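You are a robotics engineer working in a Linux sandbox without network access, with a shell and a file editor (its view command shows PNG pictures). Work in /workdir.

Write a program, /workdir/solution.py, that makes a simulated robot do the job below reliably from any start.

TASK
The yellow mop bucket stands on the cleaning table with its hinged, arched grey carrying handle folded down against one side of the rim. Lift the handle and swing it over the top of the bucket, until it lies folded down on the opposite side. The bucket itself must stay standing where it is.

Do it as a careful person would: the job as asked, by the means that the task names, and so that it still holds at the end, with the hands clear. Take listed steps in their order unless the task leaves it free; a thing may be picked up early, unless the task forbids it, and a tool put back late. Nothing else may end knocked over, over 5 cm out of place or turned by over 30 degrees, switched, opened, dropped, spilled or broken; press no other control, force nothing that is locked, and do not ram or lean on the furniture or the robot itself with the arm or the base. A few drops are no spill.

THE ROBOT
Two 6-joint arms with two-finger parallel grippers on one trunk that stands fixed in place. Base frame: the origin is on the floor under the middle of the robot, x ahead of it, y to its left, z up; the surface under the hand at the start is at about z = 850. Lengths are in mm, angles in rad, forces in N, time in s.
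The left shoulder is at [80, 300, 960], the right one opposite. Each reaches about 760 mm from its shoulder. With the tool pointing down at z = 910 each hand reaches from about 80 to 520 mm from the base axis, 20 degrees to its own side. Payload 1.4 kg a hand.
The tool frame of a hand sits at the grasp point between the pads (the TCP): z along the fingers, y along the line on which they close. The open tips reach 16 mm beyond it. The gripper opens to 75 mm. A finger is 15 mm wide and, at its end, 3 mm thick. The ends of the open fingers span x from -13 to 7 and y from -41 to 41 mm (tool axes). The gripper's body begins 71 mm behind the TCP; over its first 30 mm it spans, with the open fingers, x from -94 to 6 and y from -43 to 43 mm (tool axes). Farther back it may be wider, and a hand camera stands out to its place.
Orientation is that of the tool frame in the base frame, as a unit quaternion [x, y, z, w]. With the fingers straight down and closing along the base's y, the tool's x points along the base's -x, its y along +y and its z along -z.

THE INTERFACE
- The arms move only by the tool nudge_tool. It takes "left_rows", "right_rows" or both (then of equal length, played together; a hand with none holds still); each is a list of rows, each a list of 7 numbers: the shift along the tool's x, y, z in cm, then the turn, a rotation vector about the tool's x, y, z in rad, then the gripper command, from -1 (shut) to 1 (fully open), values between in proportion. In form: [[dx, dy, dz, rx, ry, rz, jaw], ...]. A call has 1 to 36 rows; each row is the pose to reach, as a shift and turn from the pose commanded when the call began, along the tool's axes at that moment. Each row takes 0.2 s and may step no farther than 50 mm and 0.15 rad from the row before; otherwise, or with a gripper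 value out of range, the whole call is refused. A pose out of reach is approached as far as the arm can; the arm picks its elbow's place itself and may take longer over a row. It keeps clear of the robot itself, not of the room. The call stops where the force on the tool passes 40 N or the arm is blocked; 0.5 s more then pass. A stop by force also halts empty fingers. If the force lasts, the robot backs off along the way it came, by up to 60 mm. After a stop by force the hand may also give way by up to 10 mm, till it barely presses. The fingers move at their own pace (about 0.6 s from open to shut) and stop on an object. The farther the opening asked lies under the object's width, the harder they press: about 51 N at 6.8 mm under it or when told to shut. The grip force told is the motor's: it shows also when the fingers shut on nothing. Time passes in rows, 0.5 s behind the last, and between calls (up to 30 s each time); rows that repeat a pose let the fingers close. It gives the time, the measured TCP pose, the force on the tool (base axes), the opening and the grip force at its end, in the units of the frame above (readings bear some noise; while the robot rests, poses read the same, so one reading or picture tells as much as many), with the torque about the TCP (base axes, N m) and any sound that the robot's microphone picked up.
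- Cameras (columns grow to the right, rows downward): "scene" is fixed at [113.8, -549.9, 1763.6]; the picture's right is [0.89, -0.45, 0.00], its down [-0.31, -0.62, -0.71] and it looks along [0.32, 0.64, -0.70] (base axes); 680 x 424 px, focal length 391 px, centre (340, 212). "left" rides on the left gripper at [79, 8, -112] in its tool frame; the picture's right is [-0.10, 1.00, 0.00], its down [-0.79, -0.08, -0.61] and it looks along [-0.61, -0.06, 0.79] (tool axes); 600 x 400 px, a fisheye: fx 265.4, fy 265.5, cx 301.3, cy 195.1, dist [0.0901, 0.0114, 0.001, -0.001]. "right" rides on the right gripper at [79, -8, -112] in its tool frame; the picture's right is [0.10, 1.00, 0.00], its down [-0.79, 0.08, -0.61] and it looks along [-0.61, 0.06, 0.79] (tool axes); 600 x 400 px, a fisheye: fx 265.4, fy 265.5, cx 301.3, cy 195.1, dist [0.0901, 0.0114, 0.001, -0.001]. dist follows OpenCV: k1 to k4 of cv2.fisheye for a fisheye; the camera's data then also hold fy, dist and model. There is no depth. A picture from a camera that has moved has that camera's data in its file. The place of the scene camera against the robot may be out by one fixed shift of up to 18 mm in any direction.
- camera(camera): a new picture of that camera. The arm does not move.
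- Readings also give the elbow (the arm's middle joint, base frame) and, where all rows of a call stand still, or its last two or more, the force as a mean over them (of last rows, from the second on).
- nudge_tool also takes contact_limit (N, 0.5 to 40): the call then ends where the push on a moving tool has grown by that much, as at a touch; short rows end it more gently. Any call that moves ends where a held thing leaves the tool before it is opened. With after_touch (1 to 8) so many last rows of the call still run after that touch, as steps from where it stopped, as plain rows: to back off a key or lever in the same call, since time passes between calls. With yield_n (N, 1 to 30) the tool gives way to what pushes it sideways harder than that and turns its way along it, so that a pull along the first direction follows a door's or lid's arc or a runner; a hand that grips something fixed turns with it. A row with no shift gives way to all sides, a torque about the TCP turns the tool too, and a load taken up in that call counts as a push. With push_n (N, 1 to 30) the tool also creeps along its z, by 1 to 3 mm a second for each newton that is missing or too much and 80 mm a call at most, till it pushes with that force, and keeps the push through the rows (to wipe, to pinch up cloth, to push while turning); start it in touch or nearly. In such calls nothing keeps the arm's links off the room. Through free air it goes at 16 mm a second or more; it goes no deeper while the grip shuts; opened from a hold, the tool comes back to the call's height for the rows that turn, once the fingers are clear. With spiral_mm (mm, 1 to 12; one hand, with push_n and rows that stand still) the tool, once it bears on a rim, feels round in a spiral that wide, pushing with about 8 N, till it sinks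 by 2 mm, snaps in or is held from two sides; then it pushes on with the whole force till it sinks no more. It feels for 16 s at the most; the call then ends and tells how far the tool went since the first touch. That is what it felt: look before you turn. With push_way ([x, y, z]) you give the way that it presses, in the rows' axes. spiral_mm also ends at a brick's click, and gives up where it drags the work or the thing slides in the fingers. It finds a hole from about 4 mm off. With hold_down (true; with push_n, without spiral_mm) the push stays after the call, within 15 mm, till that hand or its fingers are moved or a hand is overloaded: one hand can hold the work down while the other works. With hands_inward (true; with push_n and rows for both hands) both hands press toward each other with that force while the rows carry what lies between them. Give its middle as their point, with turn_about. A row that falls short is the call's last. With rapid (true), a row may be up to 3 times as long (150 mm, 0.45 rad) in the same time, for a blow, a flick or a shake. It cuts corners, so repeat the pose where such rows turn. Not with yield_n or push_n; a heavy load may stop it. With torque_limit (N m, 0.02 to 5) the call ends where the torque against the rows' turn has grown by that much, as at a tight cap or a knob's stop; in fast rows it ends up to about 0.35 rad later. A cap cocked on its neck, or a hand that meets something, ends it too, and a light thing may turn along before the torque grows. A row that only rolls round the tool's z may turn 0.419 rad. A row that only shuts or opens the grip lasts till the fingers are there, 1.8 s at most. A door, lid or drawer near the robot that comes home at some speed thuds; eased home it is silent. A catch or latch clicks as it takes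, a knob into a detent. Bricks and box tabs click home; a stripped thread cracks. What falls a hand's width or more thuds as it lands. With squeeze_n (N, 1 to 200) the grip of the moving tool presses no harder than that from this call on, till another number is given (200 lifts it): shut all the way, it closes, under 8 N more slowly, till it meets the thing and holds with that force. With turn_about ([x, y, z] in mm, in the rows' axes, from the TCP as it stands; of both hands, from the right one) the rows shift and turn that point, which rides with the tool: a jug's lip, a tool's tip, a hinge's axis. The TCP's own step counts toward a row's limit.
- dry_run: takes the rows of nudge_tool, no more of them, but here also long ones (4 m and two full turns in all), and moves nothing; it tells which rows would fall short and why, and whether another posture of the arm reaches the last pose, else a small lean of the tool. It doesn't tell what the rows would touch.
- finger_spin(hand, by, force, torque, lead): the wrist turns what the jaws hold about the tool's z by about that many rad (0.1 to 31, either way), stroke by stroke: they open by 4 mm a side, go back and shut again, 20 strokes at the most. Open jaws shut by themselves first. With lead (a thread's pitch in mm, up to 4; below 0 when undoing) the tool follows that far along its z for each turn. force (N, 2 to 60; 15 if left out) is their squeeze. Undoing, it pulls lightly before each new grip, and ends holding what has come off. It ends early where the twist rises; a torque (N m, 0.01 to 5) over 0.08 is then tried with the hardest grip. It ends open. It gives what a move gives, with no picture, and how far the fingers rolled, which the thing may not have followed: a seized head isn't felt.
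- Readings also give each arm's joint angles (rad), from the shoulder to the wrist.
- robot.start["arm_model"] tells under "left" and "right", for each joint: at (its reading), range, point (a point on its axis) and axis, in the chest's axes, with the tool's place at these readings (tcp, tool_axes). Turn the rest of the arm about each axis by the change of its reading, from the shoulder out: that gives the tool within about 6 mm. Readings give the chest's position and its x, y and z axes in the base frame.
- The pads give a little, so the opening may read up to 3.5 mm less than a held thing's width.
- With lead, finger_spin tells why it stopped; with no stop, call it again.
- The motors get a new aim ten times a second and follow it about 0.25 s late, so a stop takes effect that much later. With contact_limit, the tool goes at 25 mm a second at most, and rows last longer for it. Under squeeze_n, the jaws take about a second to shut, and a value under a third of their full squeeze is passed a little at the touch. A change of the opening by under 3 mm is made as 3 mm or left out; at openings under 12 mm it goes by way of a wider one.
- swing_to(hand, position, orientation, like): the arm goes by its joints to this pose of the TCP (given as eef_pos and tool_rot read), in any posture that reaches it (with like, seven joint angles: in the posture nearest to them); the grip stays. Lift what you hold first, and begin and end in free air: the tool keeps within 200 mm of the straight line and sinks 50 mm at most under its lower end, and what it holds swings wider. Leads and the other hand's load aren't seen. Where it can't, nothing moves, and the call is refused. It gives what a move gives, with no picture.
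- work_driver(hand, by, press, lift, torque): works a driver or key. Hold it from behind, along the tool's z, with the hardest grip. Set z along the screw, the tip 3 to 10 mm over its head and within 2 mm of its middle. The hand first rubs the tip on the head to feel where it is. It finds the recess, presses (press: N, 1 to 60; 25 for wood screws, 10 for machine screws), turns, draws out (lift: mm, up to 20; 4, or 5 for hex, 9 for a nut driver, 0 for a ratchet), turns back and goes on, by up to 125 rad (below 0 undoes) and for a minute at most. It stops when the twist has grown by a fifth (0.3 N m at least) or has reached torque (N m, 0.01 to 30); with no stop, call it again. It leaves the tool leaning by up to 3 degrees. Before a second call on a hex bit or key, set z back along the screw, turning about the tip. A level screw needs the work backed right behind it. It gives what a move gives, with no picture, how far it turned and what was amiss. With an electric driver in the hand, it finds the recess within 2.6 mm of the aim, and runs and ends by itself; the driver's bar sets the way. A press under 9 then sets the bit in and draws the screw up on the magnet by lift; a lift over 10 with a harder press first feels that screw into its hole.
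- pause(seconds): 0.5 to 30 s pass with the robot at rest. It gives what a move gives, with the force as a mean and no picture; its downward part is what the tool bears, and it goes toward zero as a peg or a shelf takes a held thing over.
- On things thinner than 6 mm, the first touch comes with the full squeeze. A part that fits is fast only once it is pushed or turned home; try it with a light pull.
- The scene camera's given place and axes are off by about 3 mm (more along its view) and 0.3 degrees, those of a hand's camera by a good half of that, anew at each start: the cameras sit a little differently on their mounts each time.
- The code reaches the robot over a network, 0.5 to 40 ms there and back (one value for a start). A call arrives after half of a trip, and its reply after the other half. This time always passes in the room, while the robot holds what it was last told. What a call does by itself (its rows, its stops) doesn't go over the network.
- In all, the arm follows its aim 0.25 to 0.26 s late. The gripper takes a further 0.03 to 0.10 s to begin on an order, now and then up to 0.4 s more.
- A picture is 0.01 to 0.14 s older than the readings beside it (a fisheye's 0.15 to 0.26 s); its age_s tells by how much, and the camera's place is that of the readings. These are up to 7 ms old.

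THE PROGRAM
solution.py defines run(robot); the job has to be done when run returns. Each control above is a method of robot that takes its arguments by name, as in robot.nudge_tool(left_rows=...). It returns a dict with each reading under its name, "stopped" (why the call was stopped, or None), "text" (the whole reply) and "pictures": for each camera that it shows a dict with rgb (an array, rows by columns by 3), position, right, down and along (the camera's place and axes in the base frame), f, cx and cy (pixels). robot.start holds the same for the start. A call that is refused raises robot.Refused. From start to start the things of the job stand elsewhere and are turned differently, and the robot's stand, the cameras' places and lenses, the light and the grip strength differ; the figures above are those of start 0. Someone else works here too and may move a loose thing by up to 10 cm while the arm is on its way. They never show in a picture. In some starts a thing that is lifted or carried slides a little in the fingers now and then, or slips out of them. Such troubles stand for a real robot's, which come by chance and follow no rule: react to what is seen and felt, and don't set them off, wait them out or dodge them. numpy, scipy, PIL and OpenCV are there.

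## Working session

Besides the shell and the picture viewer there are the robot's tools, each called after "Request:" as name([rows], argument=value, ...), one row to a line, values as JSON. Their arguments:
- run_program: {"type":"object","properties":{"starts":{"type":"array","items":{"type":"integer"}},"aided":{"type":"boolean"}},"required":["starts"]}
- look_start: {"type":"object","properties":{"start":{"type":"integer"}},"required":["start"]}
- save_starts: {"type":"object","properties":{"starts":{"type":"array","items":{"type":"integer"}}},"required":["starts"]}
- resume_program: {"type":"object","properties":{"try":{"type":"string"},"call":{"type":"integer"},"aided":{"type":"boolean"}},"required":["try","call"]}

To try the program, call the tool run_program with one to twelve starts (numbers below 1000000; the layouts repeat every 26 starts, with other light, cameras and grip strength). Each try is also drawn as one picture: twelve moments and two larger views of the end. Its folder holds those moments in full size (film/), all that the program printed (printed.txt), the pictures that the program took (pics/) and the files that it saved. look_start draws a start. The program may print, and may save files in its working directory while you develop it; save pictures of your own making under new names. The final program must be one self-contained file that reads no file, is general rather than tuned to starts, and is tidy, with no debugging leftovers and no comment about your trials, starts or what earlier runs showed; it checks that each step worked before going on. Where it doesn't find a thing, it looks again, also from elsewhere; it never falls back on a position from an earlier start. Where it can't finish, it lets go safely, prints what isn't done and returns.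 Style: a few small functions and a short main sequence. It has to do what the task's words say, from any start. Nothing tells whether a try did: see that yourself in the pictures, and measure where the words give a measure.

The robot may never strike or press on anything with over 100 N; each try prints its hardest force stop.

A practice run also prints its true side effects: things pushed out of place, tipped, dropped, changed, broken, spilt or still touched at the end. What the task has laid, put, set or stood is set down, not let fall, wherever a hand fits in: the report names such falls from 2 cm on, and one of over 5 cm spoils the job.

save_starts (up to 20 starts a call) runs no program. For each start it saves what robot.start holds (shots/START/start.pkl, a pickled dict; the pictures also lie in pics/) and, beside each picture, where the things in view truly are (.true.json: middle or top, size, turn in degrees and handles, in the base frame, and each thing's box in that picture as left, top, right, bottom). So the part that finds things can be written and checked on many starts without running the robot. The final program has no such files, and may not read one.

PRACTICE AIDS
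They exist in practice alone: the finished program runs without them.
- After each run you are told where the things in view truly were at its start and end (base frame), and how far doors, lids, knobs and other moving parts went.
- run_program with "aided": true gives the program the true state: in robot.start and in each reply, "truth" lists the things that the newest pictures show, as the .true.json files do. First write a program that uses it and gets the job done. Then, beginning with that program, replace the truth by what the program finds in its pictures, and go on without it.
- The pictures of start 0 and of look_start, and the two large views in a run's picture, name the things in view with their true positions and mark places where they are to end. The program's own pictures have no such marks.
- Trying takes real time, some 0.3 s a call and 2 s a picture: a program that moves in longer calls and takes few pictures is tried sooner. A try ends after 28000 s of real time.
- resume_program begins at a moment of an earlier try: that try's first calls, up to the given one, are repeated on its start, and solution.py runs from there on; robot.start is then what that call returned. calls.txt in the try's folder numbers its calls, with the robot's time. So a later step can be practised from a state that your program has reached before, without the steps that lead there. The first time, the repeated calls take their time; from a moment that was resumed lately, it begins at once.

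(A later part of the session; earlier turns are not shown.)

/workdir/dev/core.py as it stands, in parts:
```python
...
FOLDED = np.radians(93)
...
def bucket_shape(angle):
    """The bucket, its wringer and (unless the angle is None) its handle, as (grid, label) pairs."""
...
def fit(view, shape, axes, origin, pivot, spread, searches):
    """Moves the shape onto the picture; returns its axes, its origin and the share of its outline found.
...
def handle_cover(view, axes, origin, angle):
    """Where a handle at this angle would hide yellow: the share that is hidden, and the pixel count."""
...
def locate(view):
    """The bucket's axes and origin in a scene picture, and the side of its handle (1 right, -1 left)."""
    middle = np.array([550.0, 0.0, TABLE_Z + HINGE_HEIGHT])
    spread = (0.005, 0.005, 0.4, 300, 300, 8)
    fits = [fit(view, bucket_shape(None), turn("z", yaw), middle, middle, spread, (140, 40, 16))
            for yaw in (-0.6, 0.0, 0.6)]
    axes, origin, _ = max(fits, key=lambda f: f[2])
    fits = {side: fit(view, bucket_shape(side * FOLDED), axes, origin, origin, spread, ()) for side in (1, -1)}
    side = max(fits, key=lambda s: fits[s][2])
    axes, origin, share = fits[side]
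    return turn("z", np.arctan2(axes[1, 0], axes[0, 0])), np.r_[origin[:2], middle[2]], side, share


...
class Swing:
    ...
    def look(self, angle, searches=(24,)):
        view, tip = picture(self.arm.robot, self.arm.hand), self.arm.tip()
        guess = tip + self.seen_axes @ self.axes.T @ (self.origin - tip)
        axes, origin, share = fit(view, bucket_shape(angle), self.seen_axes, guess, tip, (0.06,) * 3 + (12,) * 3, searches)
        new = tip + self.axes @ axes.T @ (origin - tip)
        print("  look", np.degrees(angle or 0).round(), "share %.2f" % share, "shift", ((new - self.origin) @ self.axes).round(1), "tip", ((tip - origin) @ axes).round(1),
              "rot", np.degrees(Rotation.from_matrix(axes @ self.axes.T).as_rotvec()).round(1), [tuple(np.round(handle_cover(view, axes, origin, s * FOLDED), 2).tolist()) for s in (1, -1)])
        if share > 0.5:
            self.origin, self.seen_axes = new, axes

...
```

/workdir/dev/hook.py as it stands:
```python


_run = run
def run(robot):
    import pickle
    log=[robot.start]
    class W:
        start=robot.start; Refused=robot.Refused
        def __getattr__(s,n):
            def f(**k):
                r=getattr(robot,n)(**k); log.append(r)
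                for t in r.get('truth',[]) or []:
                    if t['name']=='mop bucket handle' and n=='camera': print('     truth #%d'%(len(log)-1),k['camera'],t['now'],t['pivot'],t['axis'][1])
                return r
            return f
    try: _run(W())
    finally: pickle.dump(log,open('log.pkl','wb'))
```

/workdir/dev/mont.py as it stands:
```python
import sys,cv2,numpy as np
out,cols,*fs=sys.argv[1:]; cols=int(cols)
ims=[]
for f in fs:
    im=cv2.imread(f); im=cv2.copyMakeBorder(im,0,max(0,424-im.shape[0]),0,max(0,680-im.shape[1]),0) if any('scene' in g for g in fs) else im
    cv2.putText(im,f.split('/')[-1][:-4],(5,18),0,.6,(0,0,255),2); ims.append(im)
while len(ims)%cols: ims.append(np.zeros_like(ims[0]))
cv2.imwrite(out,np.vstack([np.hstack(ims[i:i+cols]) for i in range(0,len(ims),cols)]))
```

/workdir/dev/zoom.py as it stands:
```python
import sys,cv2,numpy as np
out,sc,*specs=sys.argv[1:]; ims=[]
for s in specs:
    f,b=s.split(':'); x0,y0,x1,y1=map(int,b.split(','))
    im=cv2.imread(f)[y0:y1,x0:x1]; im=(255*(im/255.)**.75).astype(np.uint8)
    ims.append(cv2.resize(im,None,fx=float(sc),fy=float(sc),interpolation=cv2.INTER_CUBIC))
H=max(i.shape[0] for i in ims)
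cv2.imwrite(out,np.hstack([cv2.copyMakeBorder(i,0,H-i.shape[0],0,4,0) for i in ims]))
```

View /workdir/runs/005_start0/film.png

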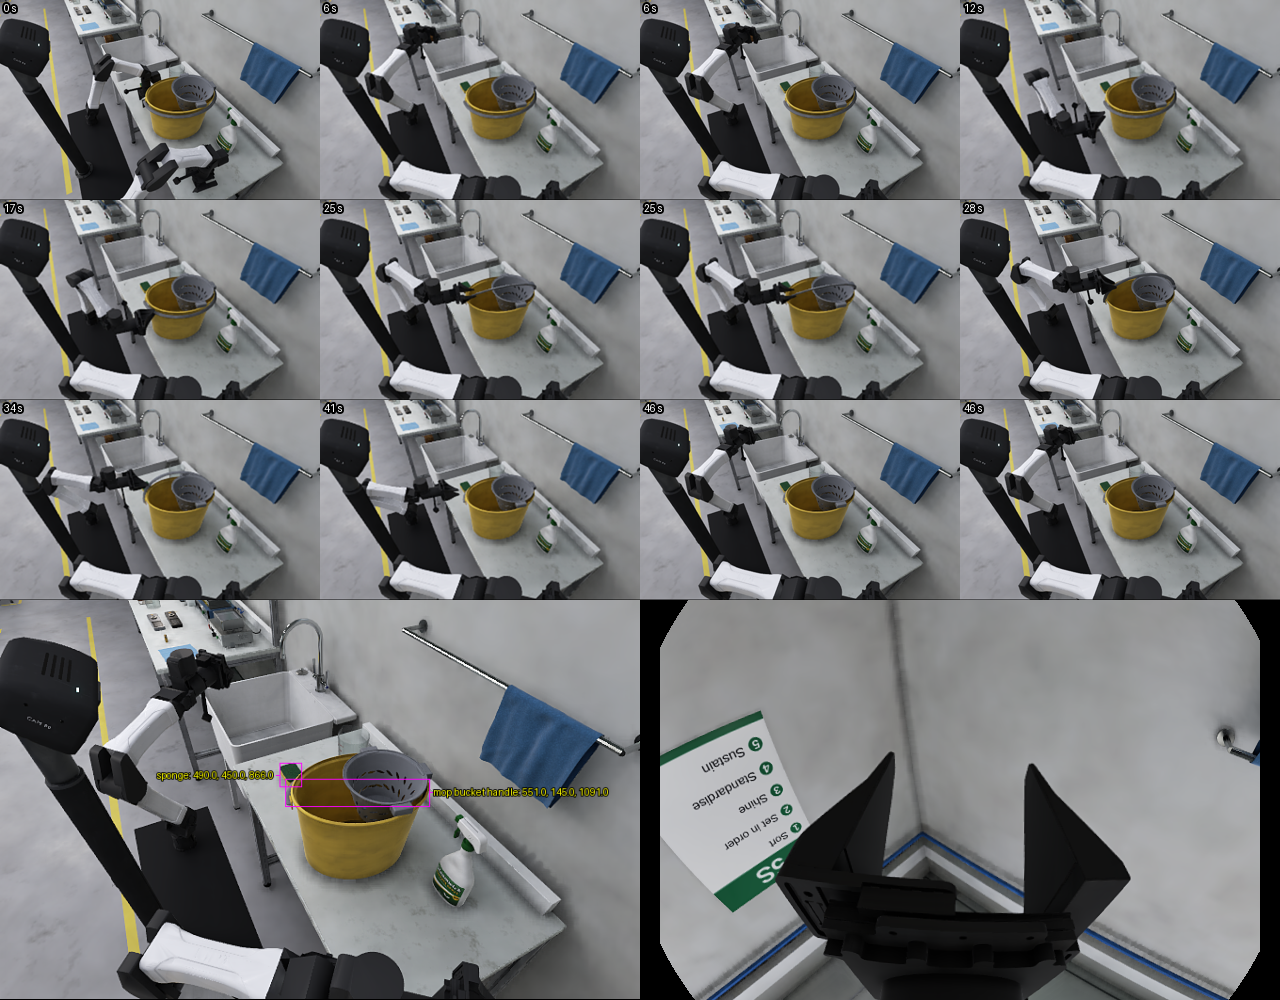

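```bash
cd /workdir; head -16 runs/005_start0/printed.txt; python3 dev/mont.py /tmp/m.png 4 $(ls runs/005_start0/pics/*left.png | grep -v 000_ ); python3 -c "
import cv2;im=cv2.imread('/tmp/m.png');cv2.imwrite('/tmp/m.png',cv2.resize(im,None,fx=.8,fy=.8,interpolation=cv2.INTER_AREA))"
```

```text
     truth #5 scene 93.0 [532.0, 54.0, 1096.0] -0.21
[ 534.   46. 1096.] 1 0.8342541436464088 left 0.0 0.1930688508530718
     truth #8 left 93.0 [532.0, 54.0, 1096.0] -0.21
  look 93.0 share 0.88 shift [10.5  8.5 -7.1] tip [-215.7  -93.7  133.2] rot [-2.   1.5 -0.1] [(0.98, 2144.0), (0.03, 1160.0)]
     truth #11 left 93.0 [532.0, 54.0, 1096.0] -0.21
  look 93.0 share 0.73 shift [-2.6  1.7  0. ] tip [-202.5  -86.6   -3.9] rot [-2.1  1.5 -0.1] [(1.0, 1374.0), (0.0, 0.0)]
     truth #15 left 93.0 [532.0, 54.0, 1096.0] -0.21
  look 93.0 share 0.69 shift [-1.3  3.7 -0.3] tip [-173.6  -88.3   -5.9] rot [-2.1  1.9 -1.5] [(1.0, 1936.0), (0.0, 0.0)]
     truth #17 left 93.0 [532.0, 54.0, 1096.0] -0.21
  look 93.0 share 0.67 shift [-0.9  0.8 -0.9] tip [-153.8  -85.4   -2.3] rot [-1.9  2.  -2.4] [(1.0, 2865.0), (0.0, 0.0)]
  arc 80.0 [ 1.1 -2.  -9.1]
     truth #19 left 93.0 [532.0, 54.0, 1096.0] -0.21
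  look 88.0 share 0.48 shift [-4.8  3.1 -0.6] tip [-149.2  -88.9    6. ] rot [-2.2  2.  -2.3] [(1.0, 2565.0), (0.0, 0.0)]
  arc 68.0 [ 0.2 -2.6 -2. ]
     truth #21 left 76.2 [532.0, 54.0, 1096.0] -0.21
  look 76.0 share 0.67 shift [-9.3  6.  -0.6] tip [-145.5  -87.4   30.4] rot [-2.6  2.2 -2.1] [(0.24, 3008.0), (0.0, 0.0)]
```

View /tmp/m.png

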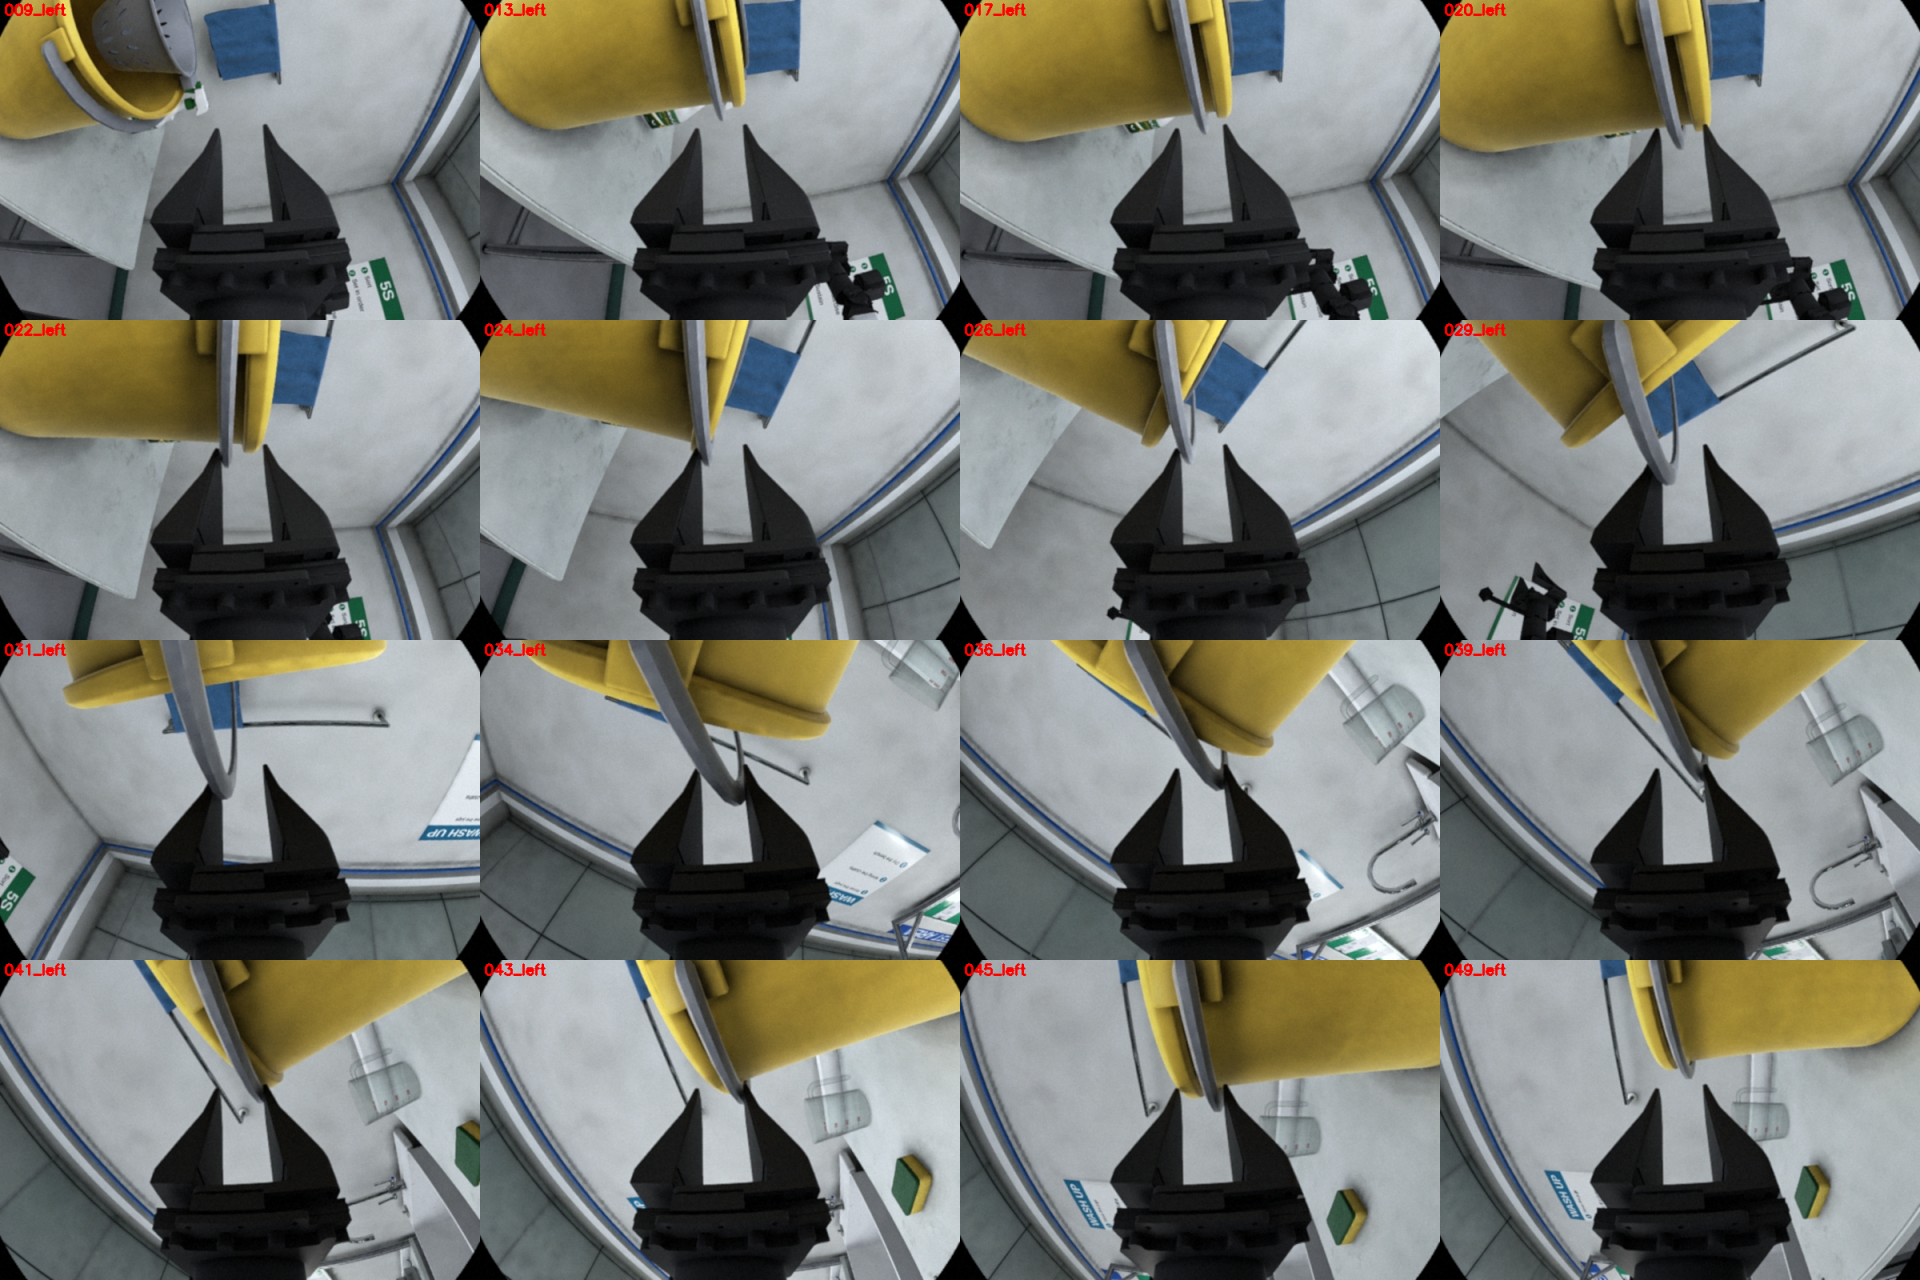

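```bash
cd /workdir/dev; python3 - <<'E'
s=open('core.py').read()
s=s.replace('''    fits = {side: fit(view, bucket_shape(side * FOLDED), axes, origin, origin, spread, ()) for side in (1, -1)}
    side = max(fits, key=lambda s: fits[s][2])
    axes, origin, share = fits[side]
''','''    side = 1 if axes[:, 1] @ (view.place - origin) < 0 else -1
    if handle_cover(view, axes, origin, side * FOLDED)[0] < 0.5:
        side = -side
    axes, origin, share = fit(view, bucket_shape(side * FOLDED), axes, origin, origin, spread, ())
''')
s=s.replace("(0.06,) * 3 + (12,) * 3, searches)","(0.06,) * 3 + (12,) * 3 if len(searches) > 1 else (0.015,) * 3 + (2,) * 3, searches)")
open('core.py','w').write(s)
E
cat core.py hook.py > ../solution.py
```

```text
(no output)
```

Request:
run_program(starts=[1,7,18,21], aided=true)

```text
start 1: the program ran to its end; ended at 46 s after 46 calls; force stops 0; side effects: none; picture: runs/006_start1/film.png
truly, at the start (base frame, mm): mop bucket handle middle [609.0, -62.0, 1091.0], turned to 93.0 degrees (shut 93.0, open -93.0); sponge middle [540.0, 400.0, 866.0]; mop bucket middle [571.0, 22.0, 995.0], turned 24.0 degrees; spray bottle middle [740.0, -250.0, 985.0], turned -90.0 degrees; water jug middle [780.0, 350.0, 922.0], turned -90.0 degrees; spray bottle trigger middle [740.0, -213.0, 1075.0], turned to -0.0 degrees (shut 0.0, open 20.0)
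truly, at the end (base frame, mm): mop bucket handle middle [533.0, 106.0, 1091.0], turned to -93.0 degrees (shut 93.0, open -93.0)
truly, parts that move: mop bucket handle turns from 93 (shut) to -93 (open) degrees: 93 at the start, -93 to 93 on the way, -93 at the end; spray bottle trigger turns from 0 (shut) to 20 (open) degrees: -0 at the start, -0 to -0 on the way, -0 at the end
] tip [-151.8  -83.6    6.9] rot [-0.7 -5.9  3.4] [(1.0, 2443.0), (1.0, 61.0)]
  arc 68.0 [-0.7 -2.2 -4.7]
     truth #21 right 79.9 [571.0, 22.0, 1096.0] 0.41
  look 76.0 share 0.53 shift [-0.6 -0.7 -1.2] tip [-155.2  -80.3   28. ] rot [-0.8 -4.8  4. ] [(0.32, 2350.0), (1.0, 1.0)]
  arc 55.0 [ 0.7 -0.8  1.4]
     truth #23 right 64.2 [571.0, 22.0, 1096.0] 0.41
  look 63.0 share 0.62 shift [0.1 0.6 1.2] tip [-154.4  -71.    49. ] rot [-0.6 -4.6  3.3] [(0.08, 2428.0), (0.0, 0.0)]
  arc 30.0 [-4.3  1.8 10.5]
     truth #25 right 33.5 [571.0, 22.0, 1096.0] 0.41
  look 38.0 share 0.00 shift [ 0. -0.  0.] tip [-134.3  -40.7   84.6] rot [-0.6 -4.6  3.3] [(0.06, 2306.0), (0.0, 0.0)]
  arc 0.0 [-1.5  0.8  1.8]
     truth #27 right 6.5 [571.0, 22.0, 1096.0] 0.41
  look 0.0 share 0.58 shift [-1.7  0.1 -0. ] tip [-129.8    0.6   87. ] rot [ 1.1 -3.7  2.9] [(0.0, 0.0), (0.29, 693.0)]
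     truth #28 scene 6.5 [571.0, 22.0, 1096.0] 0.41
  arc -30.0 [-0.2  0.7  4.1]
     truth #30 right -35.3 [571.0, 22.0, 1096.0] 0.41
  look -38.0 share 0.77 shift [ 2.1 -3.9  0.4] tip [-132.3   47.2   77.2] rot [ 2.4 -2.4  2.1] [(0.0, 0.0), (0.02, 3526.0)]
  arc -48.0 [ 3.   3.3 -3.4]
     truth #32 right -55.9 [571.0, 22.0, 1096.0] 0.41
  look -56.0 share 0.65 shift [ 0.9  0.9 -0.4] tip [-147.    65.7   53.7] rot [ 2.4 -2.4  1.2] [(0.0, 0.0), (0.18, 3206.0)]
  arc -58.0 [-0.  -2.3  2.1]
     truth #34 right -61.4 [571.0, 22.0, 1096.0] 0.41
  look -66.0 share 0.74 shift [-0.1  0.2  0.5] tip [-155.    69.6   46.7] rot [ 3.  -2.1  1.2] [(0.09, 22.0), (0.31, 3046.0)]
  arc -68.0 [-0.4 -0.6 -0.6]
     truth #36 right -73.5 [571.0, 22.0, 1096.0] 0.41
  look -76.0 share 0.75 shift [-0.7  0.6 -0.4] tip [-154.7   77.5   31.7] rot [ 3.6 -2.5  1.6] [(0.0, 0.0), (0.44, 3234.0)]
  arc -80.0 [ 0.5 -1.2  0.2]
     truth #38 right -85.8 [571.0, 22.0, 1096.0] 0.41
  look -88.0 share 0.74 shift [0.5 0.6 0. ] tip [-154.9   82.    14.9] rot [ 3.6 -3.   2. ] [(0.0, 0.0), (0.86, 3425.0)]
  arc -93.0 [-0.4  0.7  4.8]
     truth #40 right -93.0 [571.0, 22.0, 1096.0] 0.41
  look -93.0 share 0.82 shift [-3.7  0.4 -0.8] tip [-151.8   85.2    1.4] rot [ 3.8 -2.6  1. ] [(1.0, 2.0), (1.0, 3899.0)]
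     truth #43 right -93.0 [571.0, 22.0, 1096.0] 0.41
  look -93.0 share 0.84 shift [-2.8  0.3 -0.4] tip [-201.6   85.7   -5. ] rot [ 4.4 -1.9  0.1] [(1.0, 19.0), (1.0, 1669.0)]
     truth #46 scene -93.0 [571.0, 22.0, 1096.0] 0.41
(array([ 576.18594686,   10.88248371, 1096.        ]), -1, np.float64(0.8103448275862069))

start 7: the program ran to its end; ended at 48 s after 49 calls; force stops 0; side effects: none; picture: runs/006_start7/film.png
truly, at the start (base frame, mm): mop bucket handle middle [545.0, 50.0, 1091.0], turned to 93.0 degrees (shut 93.0, open -93.0); sponge middle [490.0, 500.0, 866.0]; mop bucket middle [526.0, 141.0, 995.0], turned 12.0 degrees; spray bottle middle [690.0, -150.0, 985.0], turned -90.0 degrees; spray bottle trigger middle [690.0, -113.0, 1075.0], turned to -0.0 degrees (shut 0.0, open 20.0)
truly, at the end (base frame, mm): mop bucket handle middle [511.0, 237.0, 1091.0], turned to -93.0 degrees (shut 93.0, open -93.0); sponge middle [490.0, 500.0, 866.0]
truly, parts that move: mop bucket handle turns from 93 (shut) to -93 (open) degrees: 93 at the start, -93 to 93 on the way, -93 at the end; spray bottle trigger turns from 0 (shut) to 20 (open) degrees: -0 at the start, -0 to -0 on the way, -0 at the end
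.0 share 0.69 shift [ 0.7  1.7 -0.6] tip [-154.   -87.5    0.9] rot [4.1 3.3 2.9] [(0.9, 2552.0), (0.97, 595.0)]
  arc 68.0 [ 1.2 -0.8  2.2]
     truth #22 right 77.1 [528.0, 146.0, 1096.0] 0.19
  look 76.0 share 0.50 shift [1.4 3.3 1. ] tip [-155.3  -83.    33.1] rot [4.2 3.8 3.3] [(0.39, 4094.0), (1.0, 19.0)]
  arc 55.0 [-1.2 -0.7  7.6]
     truth #24 right 62.6 [528.0, 146.0, 1096.0] 0.19
  look 63.0 share 0.50 shift [1.4 2.5 0.5] tip [-157.6  -72.8   56. ] rot [4.5 3.6 3.6] [(0.04, 2780.0), (0.0, 0.0)]
  arc 30.0 [-2.6 -2.6  8. ]
     truth #26 right 39.0 [528.0, 146.0, 1096.0] 0.19
  look 38.0 share 0.50 shift [ 1.3  2.3 -0.9] tip [-133.9  -47.5   82.7] rot [4.5 2.7 3.4] [(0.03, 2275.0), (0.0, 0.0)]
  arc 0.0 [-0.1  2.5  1.3]
     truth #28 right 8.5 [528.0, 146.0, 1096.0] 0.19
  look 0.0 share 0.70 shift [-1.   4.  -1.5] tip [-129.1   -1.4   88. ] rot [3.6 2.9 3.8] [(0.0, 63.0), (0.19, 3118.0)]
     truth #29 scene 8.5 [528.0, 146.0, 1096.0] 0.19
  arc -30.0 [-0.8  0.6 -1.2]
     truth #31 right -38.2 [528.0, 146.0, 1096.0] 0.19
  look -38.0 share 0.50 shift [ 0.6 -0.5  2.2] tip [-131.4   43.7   70.2] rot [4.2 2.3 3.8] [(0.0, 14.0), (0.28, 3982.0)]
  arc -48.0 [2.6 0.6 3.7]
     truth #33 right -54.6 [528.0, 146.0, 1096.0] 0.19
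  look -56.0 share 0.77 shift [0.3 0.4 2.9] tip [-146.9   63.4   57.6] rot [3.6 2.3 2.9] [(0.0, 0.0), (0.21, 3116.0)]
  arc -58.0 [-0.4  0.8 -3.5]
     truth #35 right -67.9 [528.0, 146.0, 1096.0] 0.19
  look -66.0 share 0.57 shift [ 1.5  0.3 -1. ] tip [-156.9   72.6   42.5] rot [2.9 3.1 2.5] [(0.0, 0.0), (0.32, 2367.0)]
  arc -68.0 [-0.9 -0.9  0.2]
     truth #37 right -75.9 [528.0, 146.0, 1096.0] 0.19
  look -76.0 share 0.56 shift [-0.3 -0.2  0.9] tip [-155.6   78.    31.2] rot [3.5 2.8 2.5] [(0.0, 0.0), (0.47, 2586.0)]
  arc -80.0 [ 1.3 -0.1  4.7]
     truth #39 right -84.8 [528.0, 146.0, 1096.0] 0.19
  look -88.0 share 0.48 shift [-0.1  0.4  1.4] tip [-153.6   83.1   18.2] rot [3.6 2.6 2.5] [(0.0, 0.0), (0.81, 2966.0)]
  arc -93.0 [-0.1 -0.9  3.3]
     truth #41 right -93.0 [528.0, 146.0, 1096.0] 0.19
  look -93.0 share 0.81 shift [-1.5 -0.4  2.3] tip [-153.6   84.4   -3.4] rot [3.7 2.2 1.8] [(0.0, 0.0), (1.0, 3017.0)]
     truth #46 right -93.0 [528.0, 146.0, 1096.0] 0.19
  look -93.0 share 0.84 shift [-0.5  0.3  2.9] tip [-205.1   84.6   -7.5] rot [4.1 2.4 1.5] [(1.0, 16.0), (1.0, 1295.0)]
     truth #49 scene -93.0 [528.0, 146.0, 1096.0] 0.19
(array([ 522.88955464,  141.65855712, 1096.        ]), -1, np.float64(0.875))

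start 18: the program ran to its end; ended at 46 s after 47 calls; force stops 0; side effects: none; picture: runs/006_start18/film.png
truly, at the start (base frame, mm): mop bucket handle middle [490.0, -4.0, 1091.0], turned to 93.0 degrees (shut 93.0, open -93.0); sponge middle [490.0, 450.0, 866.0]; mop bucket middle [487.0, 89.0, 995.0], turned 2.0 degrees; spray bottle middle [690.0, -200.0, 985.0], turned -90.0 degrees; water jug middle [730.0, 400.0, 922.0], turned -90.0 degrees; spray bottle trigger middle [690.0, -163.0, 1075.0], turned to -0.0 degrees (shut 0.0, open 20.0)
truly, at the end (base frame, mm): mop bucket handle middle [489.0, -4.0, 1091.0], turned to 93.0 degrees (shut 93.0, open -93.0); sponge middle [490.0, 450.0, 866.0]
truly, parts that move: mop bucket handle turns from 93 (shut) to -93 (open) degrees: 93 at the start, 93 to 93 on the way, 93 at the end; spray bottle trigger turns from 0 (shut) to 20 (open) degrees: -0 at the start, -0 to -0 on the way, -0 at the end
 share 0.67 shift [-0.4 -0.   1.5] tip [-154.1   87.2    1.9] rot [5.5 1.1 1.7] [(1.0, 1280.0), (0.28, 1932.0)]
  arc -68.0 [0.9 0.5 0.3]
     truth #20 right 93.0 [487.0, 89.0, 1096.0] 0.03
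  look -76.0 share 0.72 shift [-0.1 -0.5 -0.1] tip [-154.    79.9   32.2] rot [5.3 1.5 1.4] [(0.94, 2026.0), (0.26, 1768.0)]
  arc -55.0 [-0.3  0.4  0.2]
     truth #22 right 93.0 [487.0, 89.0, 1096.0] 0.03
  look -63.0 share 0.60 shift [-0.3  0.9  0.5] tip [-155.    69.1   48.4] rot [5.  1.3 1.7] [(0.95, 1786.0), (0.26, 1440.0)]
  arc -30.0 [ 0.6 -0.3  4.9]
     truth #24 right 93.0 [487.0, 89.0, 1096.0] 0.03
  look -38.0 share 0.00 shift [ 0.2 -0.4  2.9] tip [-129.6   42.5   75.6] rot [5.3 0.6 1.4] [(0.92, 3352.0), (0.59, 658.0)]
  arc -0.0 [0.1 0.3 2.7]
     truth #26 right 93.0 [487.0, 89.0, 1096.0] 0.03
  look 0.0 share 0.75 shift [1.3 0.1 4.6] tip [-131.2    0.3   83.2] rot [5.3 1.4 1.5] [(1.0, 2403.0), (0.43, 560.0)]
     truth #27 scene 93.0 [487.0, 89.0, 1096.0] 0.03
  arc 30.0 [ 0.  -2.2 -2.5]
     truth #29 right 93.0 [487.0, 89.0, 1096.0] 0.03
  look 38.0 share 0.74 shift [ 0.8 -1.9  2.3] tip [-130.7  -42.8   68.8] rot [5.2 0.5 1.6] [(1.0, 5356.0), (0.61, 219.0)]
  arc 48.0 [ 1.6 -0.5  0.5]
     truth #31 right 93.0 [487.0, 89.0, 1096.0] 0.03
  look 56.0 share 0.67 shift [-0.3 -0.4  1. ] tip [-147.2  -63.2   56.3] rot [5.1 0.4 1.5] [(1.0, 2734.0), (0.0, 0.0)]
  arc 58.0 [-1.5  0.5  1.1]
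     truth #33 right 93.0 [487.0, 89.0, 1096.0] 0.03
  look 66.0 share 0.66 shift [-0.3 -1.2 -0. ] tip [-156.1  -70.5   46.2] rot [5.  0.5 1.1] [(1.0, 2225.0), (0.0, 0.0)]
  arc 68.0 [ 0.5  0.4 -1.3]
     truth #35 right 93.0 [487.0, 89.0, 1096.0] 0.03
  look 76.0 share 0.53 shift [-0.2 -0.3  0.3] tip [-154.3  -78.    30.3] rot [5.3 0.5 1.1] [(1.0, 2580.0), (0.0, 0.0)]
  arc 80.0 [-0.6 -0.3  2.2]
     truth #37 right 93.0 [487.0, 89.0, 1096.0] 0.03
  look 88.0 share 0.37 shift [-0.4 -0.5 -0.5] tip [-155.2  -83.4   17.5] rot [4.9 0.1 0.9] [(1.0, 1944.0), (0.0, 0.0)]
  arc 93.0 [-0.5 -2.9 18.7]
     truth #39 right 93.0 [487.0, 89.0, 1096.0] 0.03
  look 93.0 share 0.72 shift [ 1.2 -0.6 -0.8] tip [-156.8  -87.4   15.9] rot [5.1 0.7 0.8] [(1.0, 2203.0), (0.0, 0.0)]
     truth #44 right 93.0 [487.0, 89.0, 1096.0] 0.03
  look 93.0 share 0.71 shift [-0.6  0.2  0.5] tip [-204.4  -84.8   -7. ] rot [5.1 1.4 1.3] [(1.0, 1366.0), (0.81, 141.0)]
     truth #47 scene 93.0 [487.0, 89.0, 1096.0] 0.03
(array([ 483.40288732,   90.64321604, 1096.        ]), -1, np.float64(0.8275862068965517))

start 21: the program ran to its end; ended at 46 s after 48 calls; force stops 0; side effects: none; picture: runs/006_start21/film.png
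truly, at the start (base frame, mm): mop bucket handle middle [554.0, 47.0, 1091.0], turned to 93.0 degrees (shut 93.0, open -93.0); sponge middle [540.0, 500.0, 866.0]; mop bucket middle [579.0, 136.0, 995.0], turned -16.0 degrees; spray bottle middle [740.0, -150.0, 985.0], turned -90.0 degrees; spray bottle trigger middle [740.0, -113.0, 1075.0], turned to -0.0 degrees (shut 0.0, open 20.0)
truly, at the end (base frame, mm): mop bucket handle middle [605.0, 225.0, 1091.0], turned to -93.0 degrees (shut 93.0, open -93.0); sponge middle [540.0, 500.0, 866.0]
truly, parts that move: mop bucket handle turns from 93 (shut) to -93 (open) degrees: 93 at the start, -93 to 93 on the way, -93 at the end; spray bottle trigger turns from 0 (shut) to 20 (open) degrees: -0 at the start, -0 to -0 on the way, -0 at the end
 -86.2    7.2] rot [-2.6 -1.7  0.8] [(0.99, 3072.0), (0.0, 0.0)]
  arc 68.0 [ 0.3 -1.9  0.6]
     truth #21 left 77.0 [579.0, 136.0, 1096.0] -0.27
  look 76.0 share 0.67 shift [0.1 0.2 2. ] tip [-154.7  -81.1   30.4] rot [-1.8 -1.3  0.5] [(0.35, 2879.0), (0.0, 0.0)]
  arc 55.0 [ 0.1 -1.   0.2]
     truth #23 left 63.5 [579.0, 136.0, 1096.0] -0.27
  look 63.0 share 0.74 shift [-0.2  0.7  0.4] tip [-154.7  -71.5   48.6] rot [-1.5 -1.1  0.1] [(0.18, 2735.0), (0.0, 0.0)]
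  arc 30.0 [-3.4  3.5  4.6]
     truth #25 left 34.5 [579.0, 136.0, 1096.0] -0.27
  look 38.0 share 0.53 shift [0.2 1.6 1.4] tip [-133.6  -40.4   77. ] rot [-0.9 -1.2 -0.6] [(0.01, 3385.0), (0.0, 0.0)]
  arc 0.0 [2.2 0.9 0.7]
     truth #27 left 6.4 [579.0, 136.0, 1096.0] -0.27
  look 0.0 share 0.87 shift [ 0.4 -0.2  1.7] tip [-128.2    1.2   84.1] rot [-0.2 -1.7 -0.3] [(0.02, 1857.0), (0.0, 0.0)]
     truth #28 scene 6.4 [579.0, 136.0, 1096.0] -0.27
  arc -30.0 [-2.2  1.2  6.1]
     truth #30 left -33.8 [579.0, 136.0, 1096.0] -0.27
  look -38.0 share 0.00 shift [-0.4  0.6 -0.6] tip [-131.8   43.2   80.5] rot [-0.1 -1.6 -0.2] [(0.0, 0.0), (0.0, 2816.0)]
  arc -48.0 [ 2.8  1.6 -6.9]
     truth #32 left -57.1 [579.0, 136.0, 1096.0] -0.27
  look -56.0 share 0.45 shift [-1.3  3.   0.9] tip [-145.    61.8   48.8] rot [ 0.3 -2.6 -0. ] [(0.8, 156.0), (0.25, 2686.0)]
  arc -58.0 [-1.4 -1.6  1.7]
     truth #34 left -61.5 [579.0, 136.0, 1096.0] -0.27
  look -66.0 share 0.47 shift [-1.6  2.4 -0.1] tip [-154.8   68.    46.8] rot [ 0.9 -2.5  0.5] [(0.0, 0.0), (0.27, 2320.0)]
  arc -68.0 [-0.2 -0.1  3. ]
     truth #36 left -70.4 [579.0, 136.0, 1096.0] -0.27
  look -76.0 share 0.50 shift [-0.7  2.6 -0.7] tip [-154.5   76.1   35.7] rot [ 0.8 -1.6  1. ] [(0.0, 0.0), (0.42, 2127.0)]
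  arc -80.0 [-2.  -1.2 16.9]
     truth #38 left -71.3 [579.0, 136.0, 1096.0] -0.27
  look -88.0 share 0.34 shift [-2.2  3.9 -1.9] tip [-154.8   78.5   34.6] rot [ 0.7 -1.   0.4] [(0.0, 0.0), (0.48, 2554.0)]
  arc -93.0 [0.3 1.4 1.1]
     truth #40 left -93.0 [580.0, 135.0, 1096.0] -0.27
  look -93.0 share 0.32 shift [-0.9  2.4 -4.6] tip [-153.8   84.     1.3] rot [ 0.3 -0.2  0.3] [(0.0, 0.0), (0.93, 2199.0)]
     truth #45 left -93.0 [580.0, 136.0, 1096.0] -0.27
  look -93.0 share 0.75 shift [-4.   1.7 -2. ] tip [-201.2   82.8   -3.4] rot [ 1.2 -1.7 -0.3] [(1.0, 36.0), (0.99, 1395.0)]
     truth #48 scene -93.0 [580.0, 136.0, 1096.0] -0.27
(array([ 571.87991143,  136.33751525, 1096.        ]), -1, np.float64(0.8854166666666666))
```

```bash
cd /workdir; head -14 runs/006_start7/printed.txt; head -6 runs/006_start18/printed.txt; python3 dev/mont.py /tmp/m.png 3 $(ls runs/006_start18/pics/*scene.png | sed -n 2p) $(ls runs/006_start18/pics/*right.png | sed -n 2,3p) $(ls runs/006_start21/pics/*left.png | sed -n 12,14p)
```

```text
     truth #5 scene 93.0 [526.0, 141.0, 1096.0] 0.21
[ 520.  136. 1096.] 1 0.7484276729559748 right 0.0 0.27309546503218485
     truth #8 right 93.0 [526.0, 141.0, 1096.0] 0.21
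  look 93.0 share 0.71 shift [18.5 -5.3 -5.3] tip [-223.6  -79.7  132.1] rot [3.6 1.5 2.3] [(1.0, 1776.0), (0.91, 82.0)]
     truth #10 right 93.0 [526.0, 141.0, 1096.0] 0.21
  look 93.0 share 0.73 shift [0.  0.8 0.2] tip [-205.   -86.1   -5.7] rot [4.  2.6 2.7] [(1.0, 1263.0), (1.0, 28.0)]
     truth #15 right 93.0 [526.0, 141.0, 1096.0] 0.21
  look 93.0 share 0.93 shift [0.3 0.1 2.7] tip [-175.4  -85.1   -7.8] rot [4.4 3.4 2.6] [(1.0, 2018.0), (1.0, 193.0)]
     truth #18 right 93.0 [526.0, 141.0, 1096.0] 0.21
  look 93.0 share 0.82 shift [ 0.2  0.7 -1.5] tip [-155.3  -84.9   -3. ] rot [4.4 3.6 2.6] [(1.0, 2814.0), (1.0, 278.0)]
  arc 80.0 [  1.6  -2.  -14.3]
     truth #20 right 93.0 [528.0, 143.0, 1096.0] 0.2
  look 88.0 share 0.69 shift [ 0.7  1.7 -0.6] tip [-154.   -87.5    0.9] rot [4.1 3.3 2.9] [(0.9, 2552.0), (0.97, 595.0)]
  arc 68.0 [ 1.2 -0.8  2.2]
     truth #5 scene 93.0 [487.0, 89.0, 1096.0] 0.03
[ 484.   90. 1096.] -1 0.8313253012048193 right 16.0 0.3236043942615163
     truth #8 right 93.0 [487.0, 89.0, 1096.0] 0.03
  look -93.0 share 0.74 shift [-2.7 -4.1 12.8] tip [-202.5   90.6  111.4] rot [4.5 2.3 1.1] [(0.69, 1837.0), (0.07, 1705.0)]
     truth #11 right 93.0 [487.0, 89.0, 1096.0] 0.03
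  look -93.0 share 0.64 shift [-0.6  1.9 -5.1] tip [-204.4   83.2    1.5] rot [4.5 2.3 1.8] [(0.79, 234.0), (0.13, 1269.0)]
```

View /tmp/m.png

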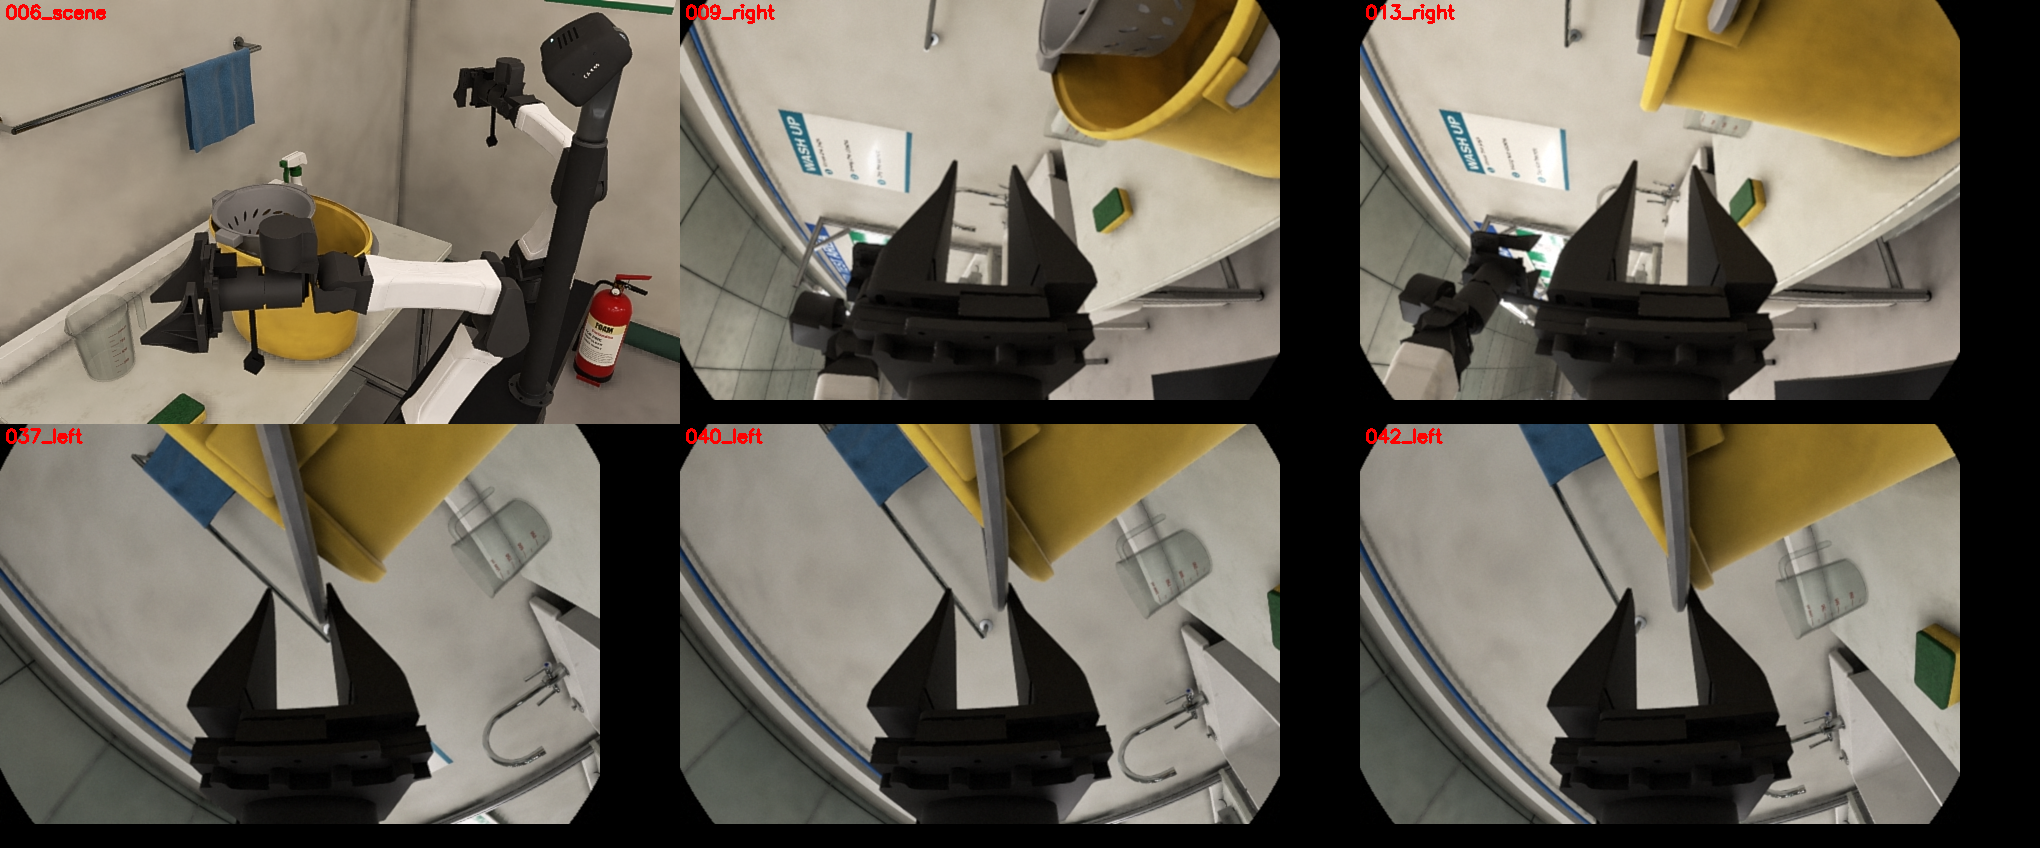

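```bash
cd /workdir; ls runs/006_start7/pics/*right.png | head -8 | xargs -n1 basename | xargs; P=runs/006_start7/pics; Q=runs/006_start21/pics; F=($(ls $P/*right.png)); python3 dev/zoom.py /tmp/z.png 3.6 ${F[4]}:240,0,380,230 ${F[5]}:230,0,370,230 $Q/042_left.png:240,0,380,230 runs/006_start18/pics/013_right.png:260,0,390,230
```

```text
000_right.png 009_right.png 012_right.png 017_right.png 021_right.png 023_right.png 025_right.png 028_right.png
```

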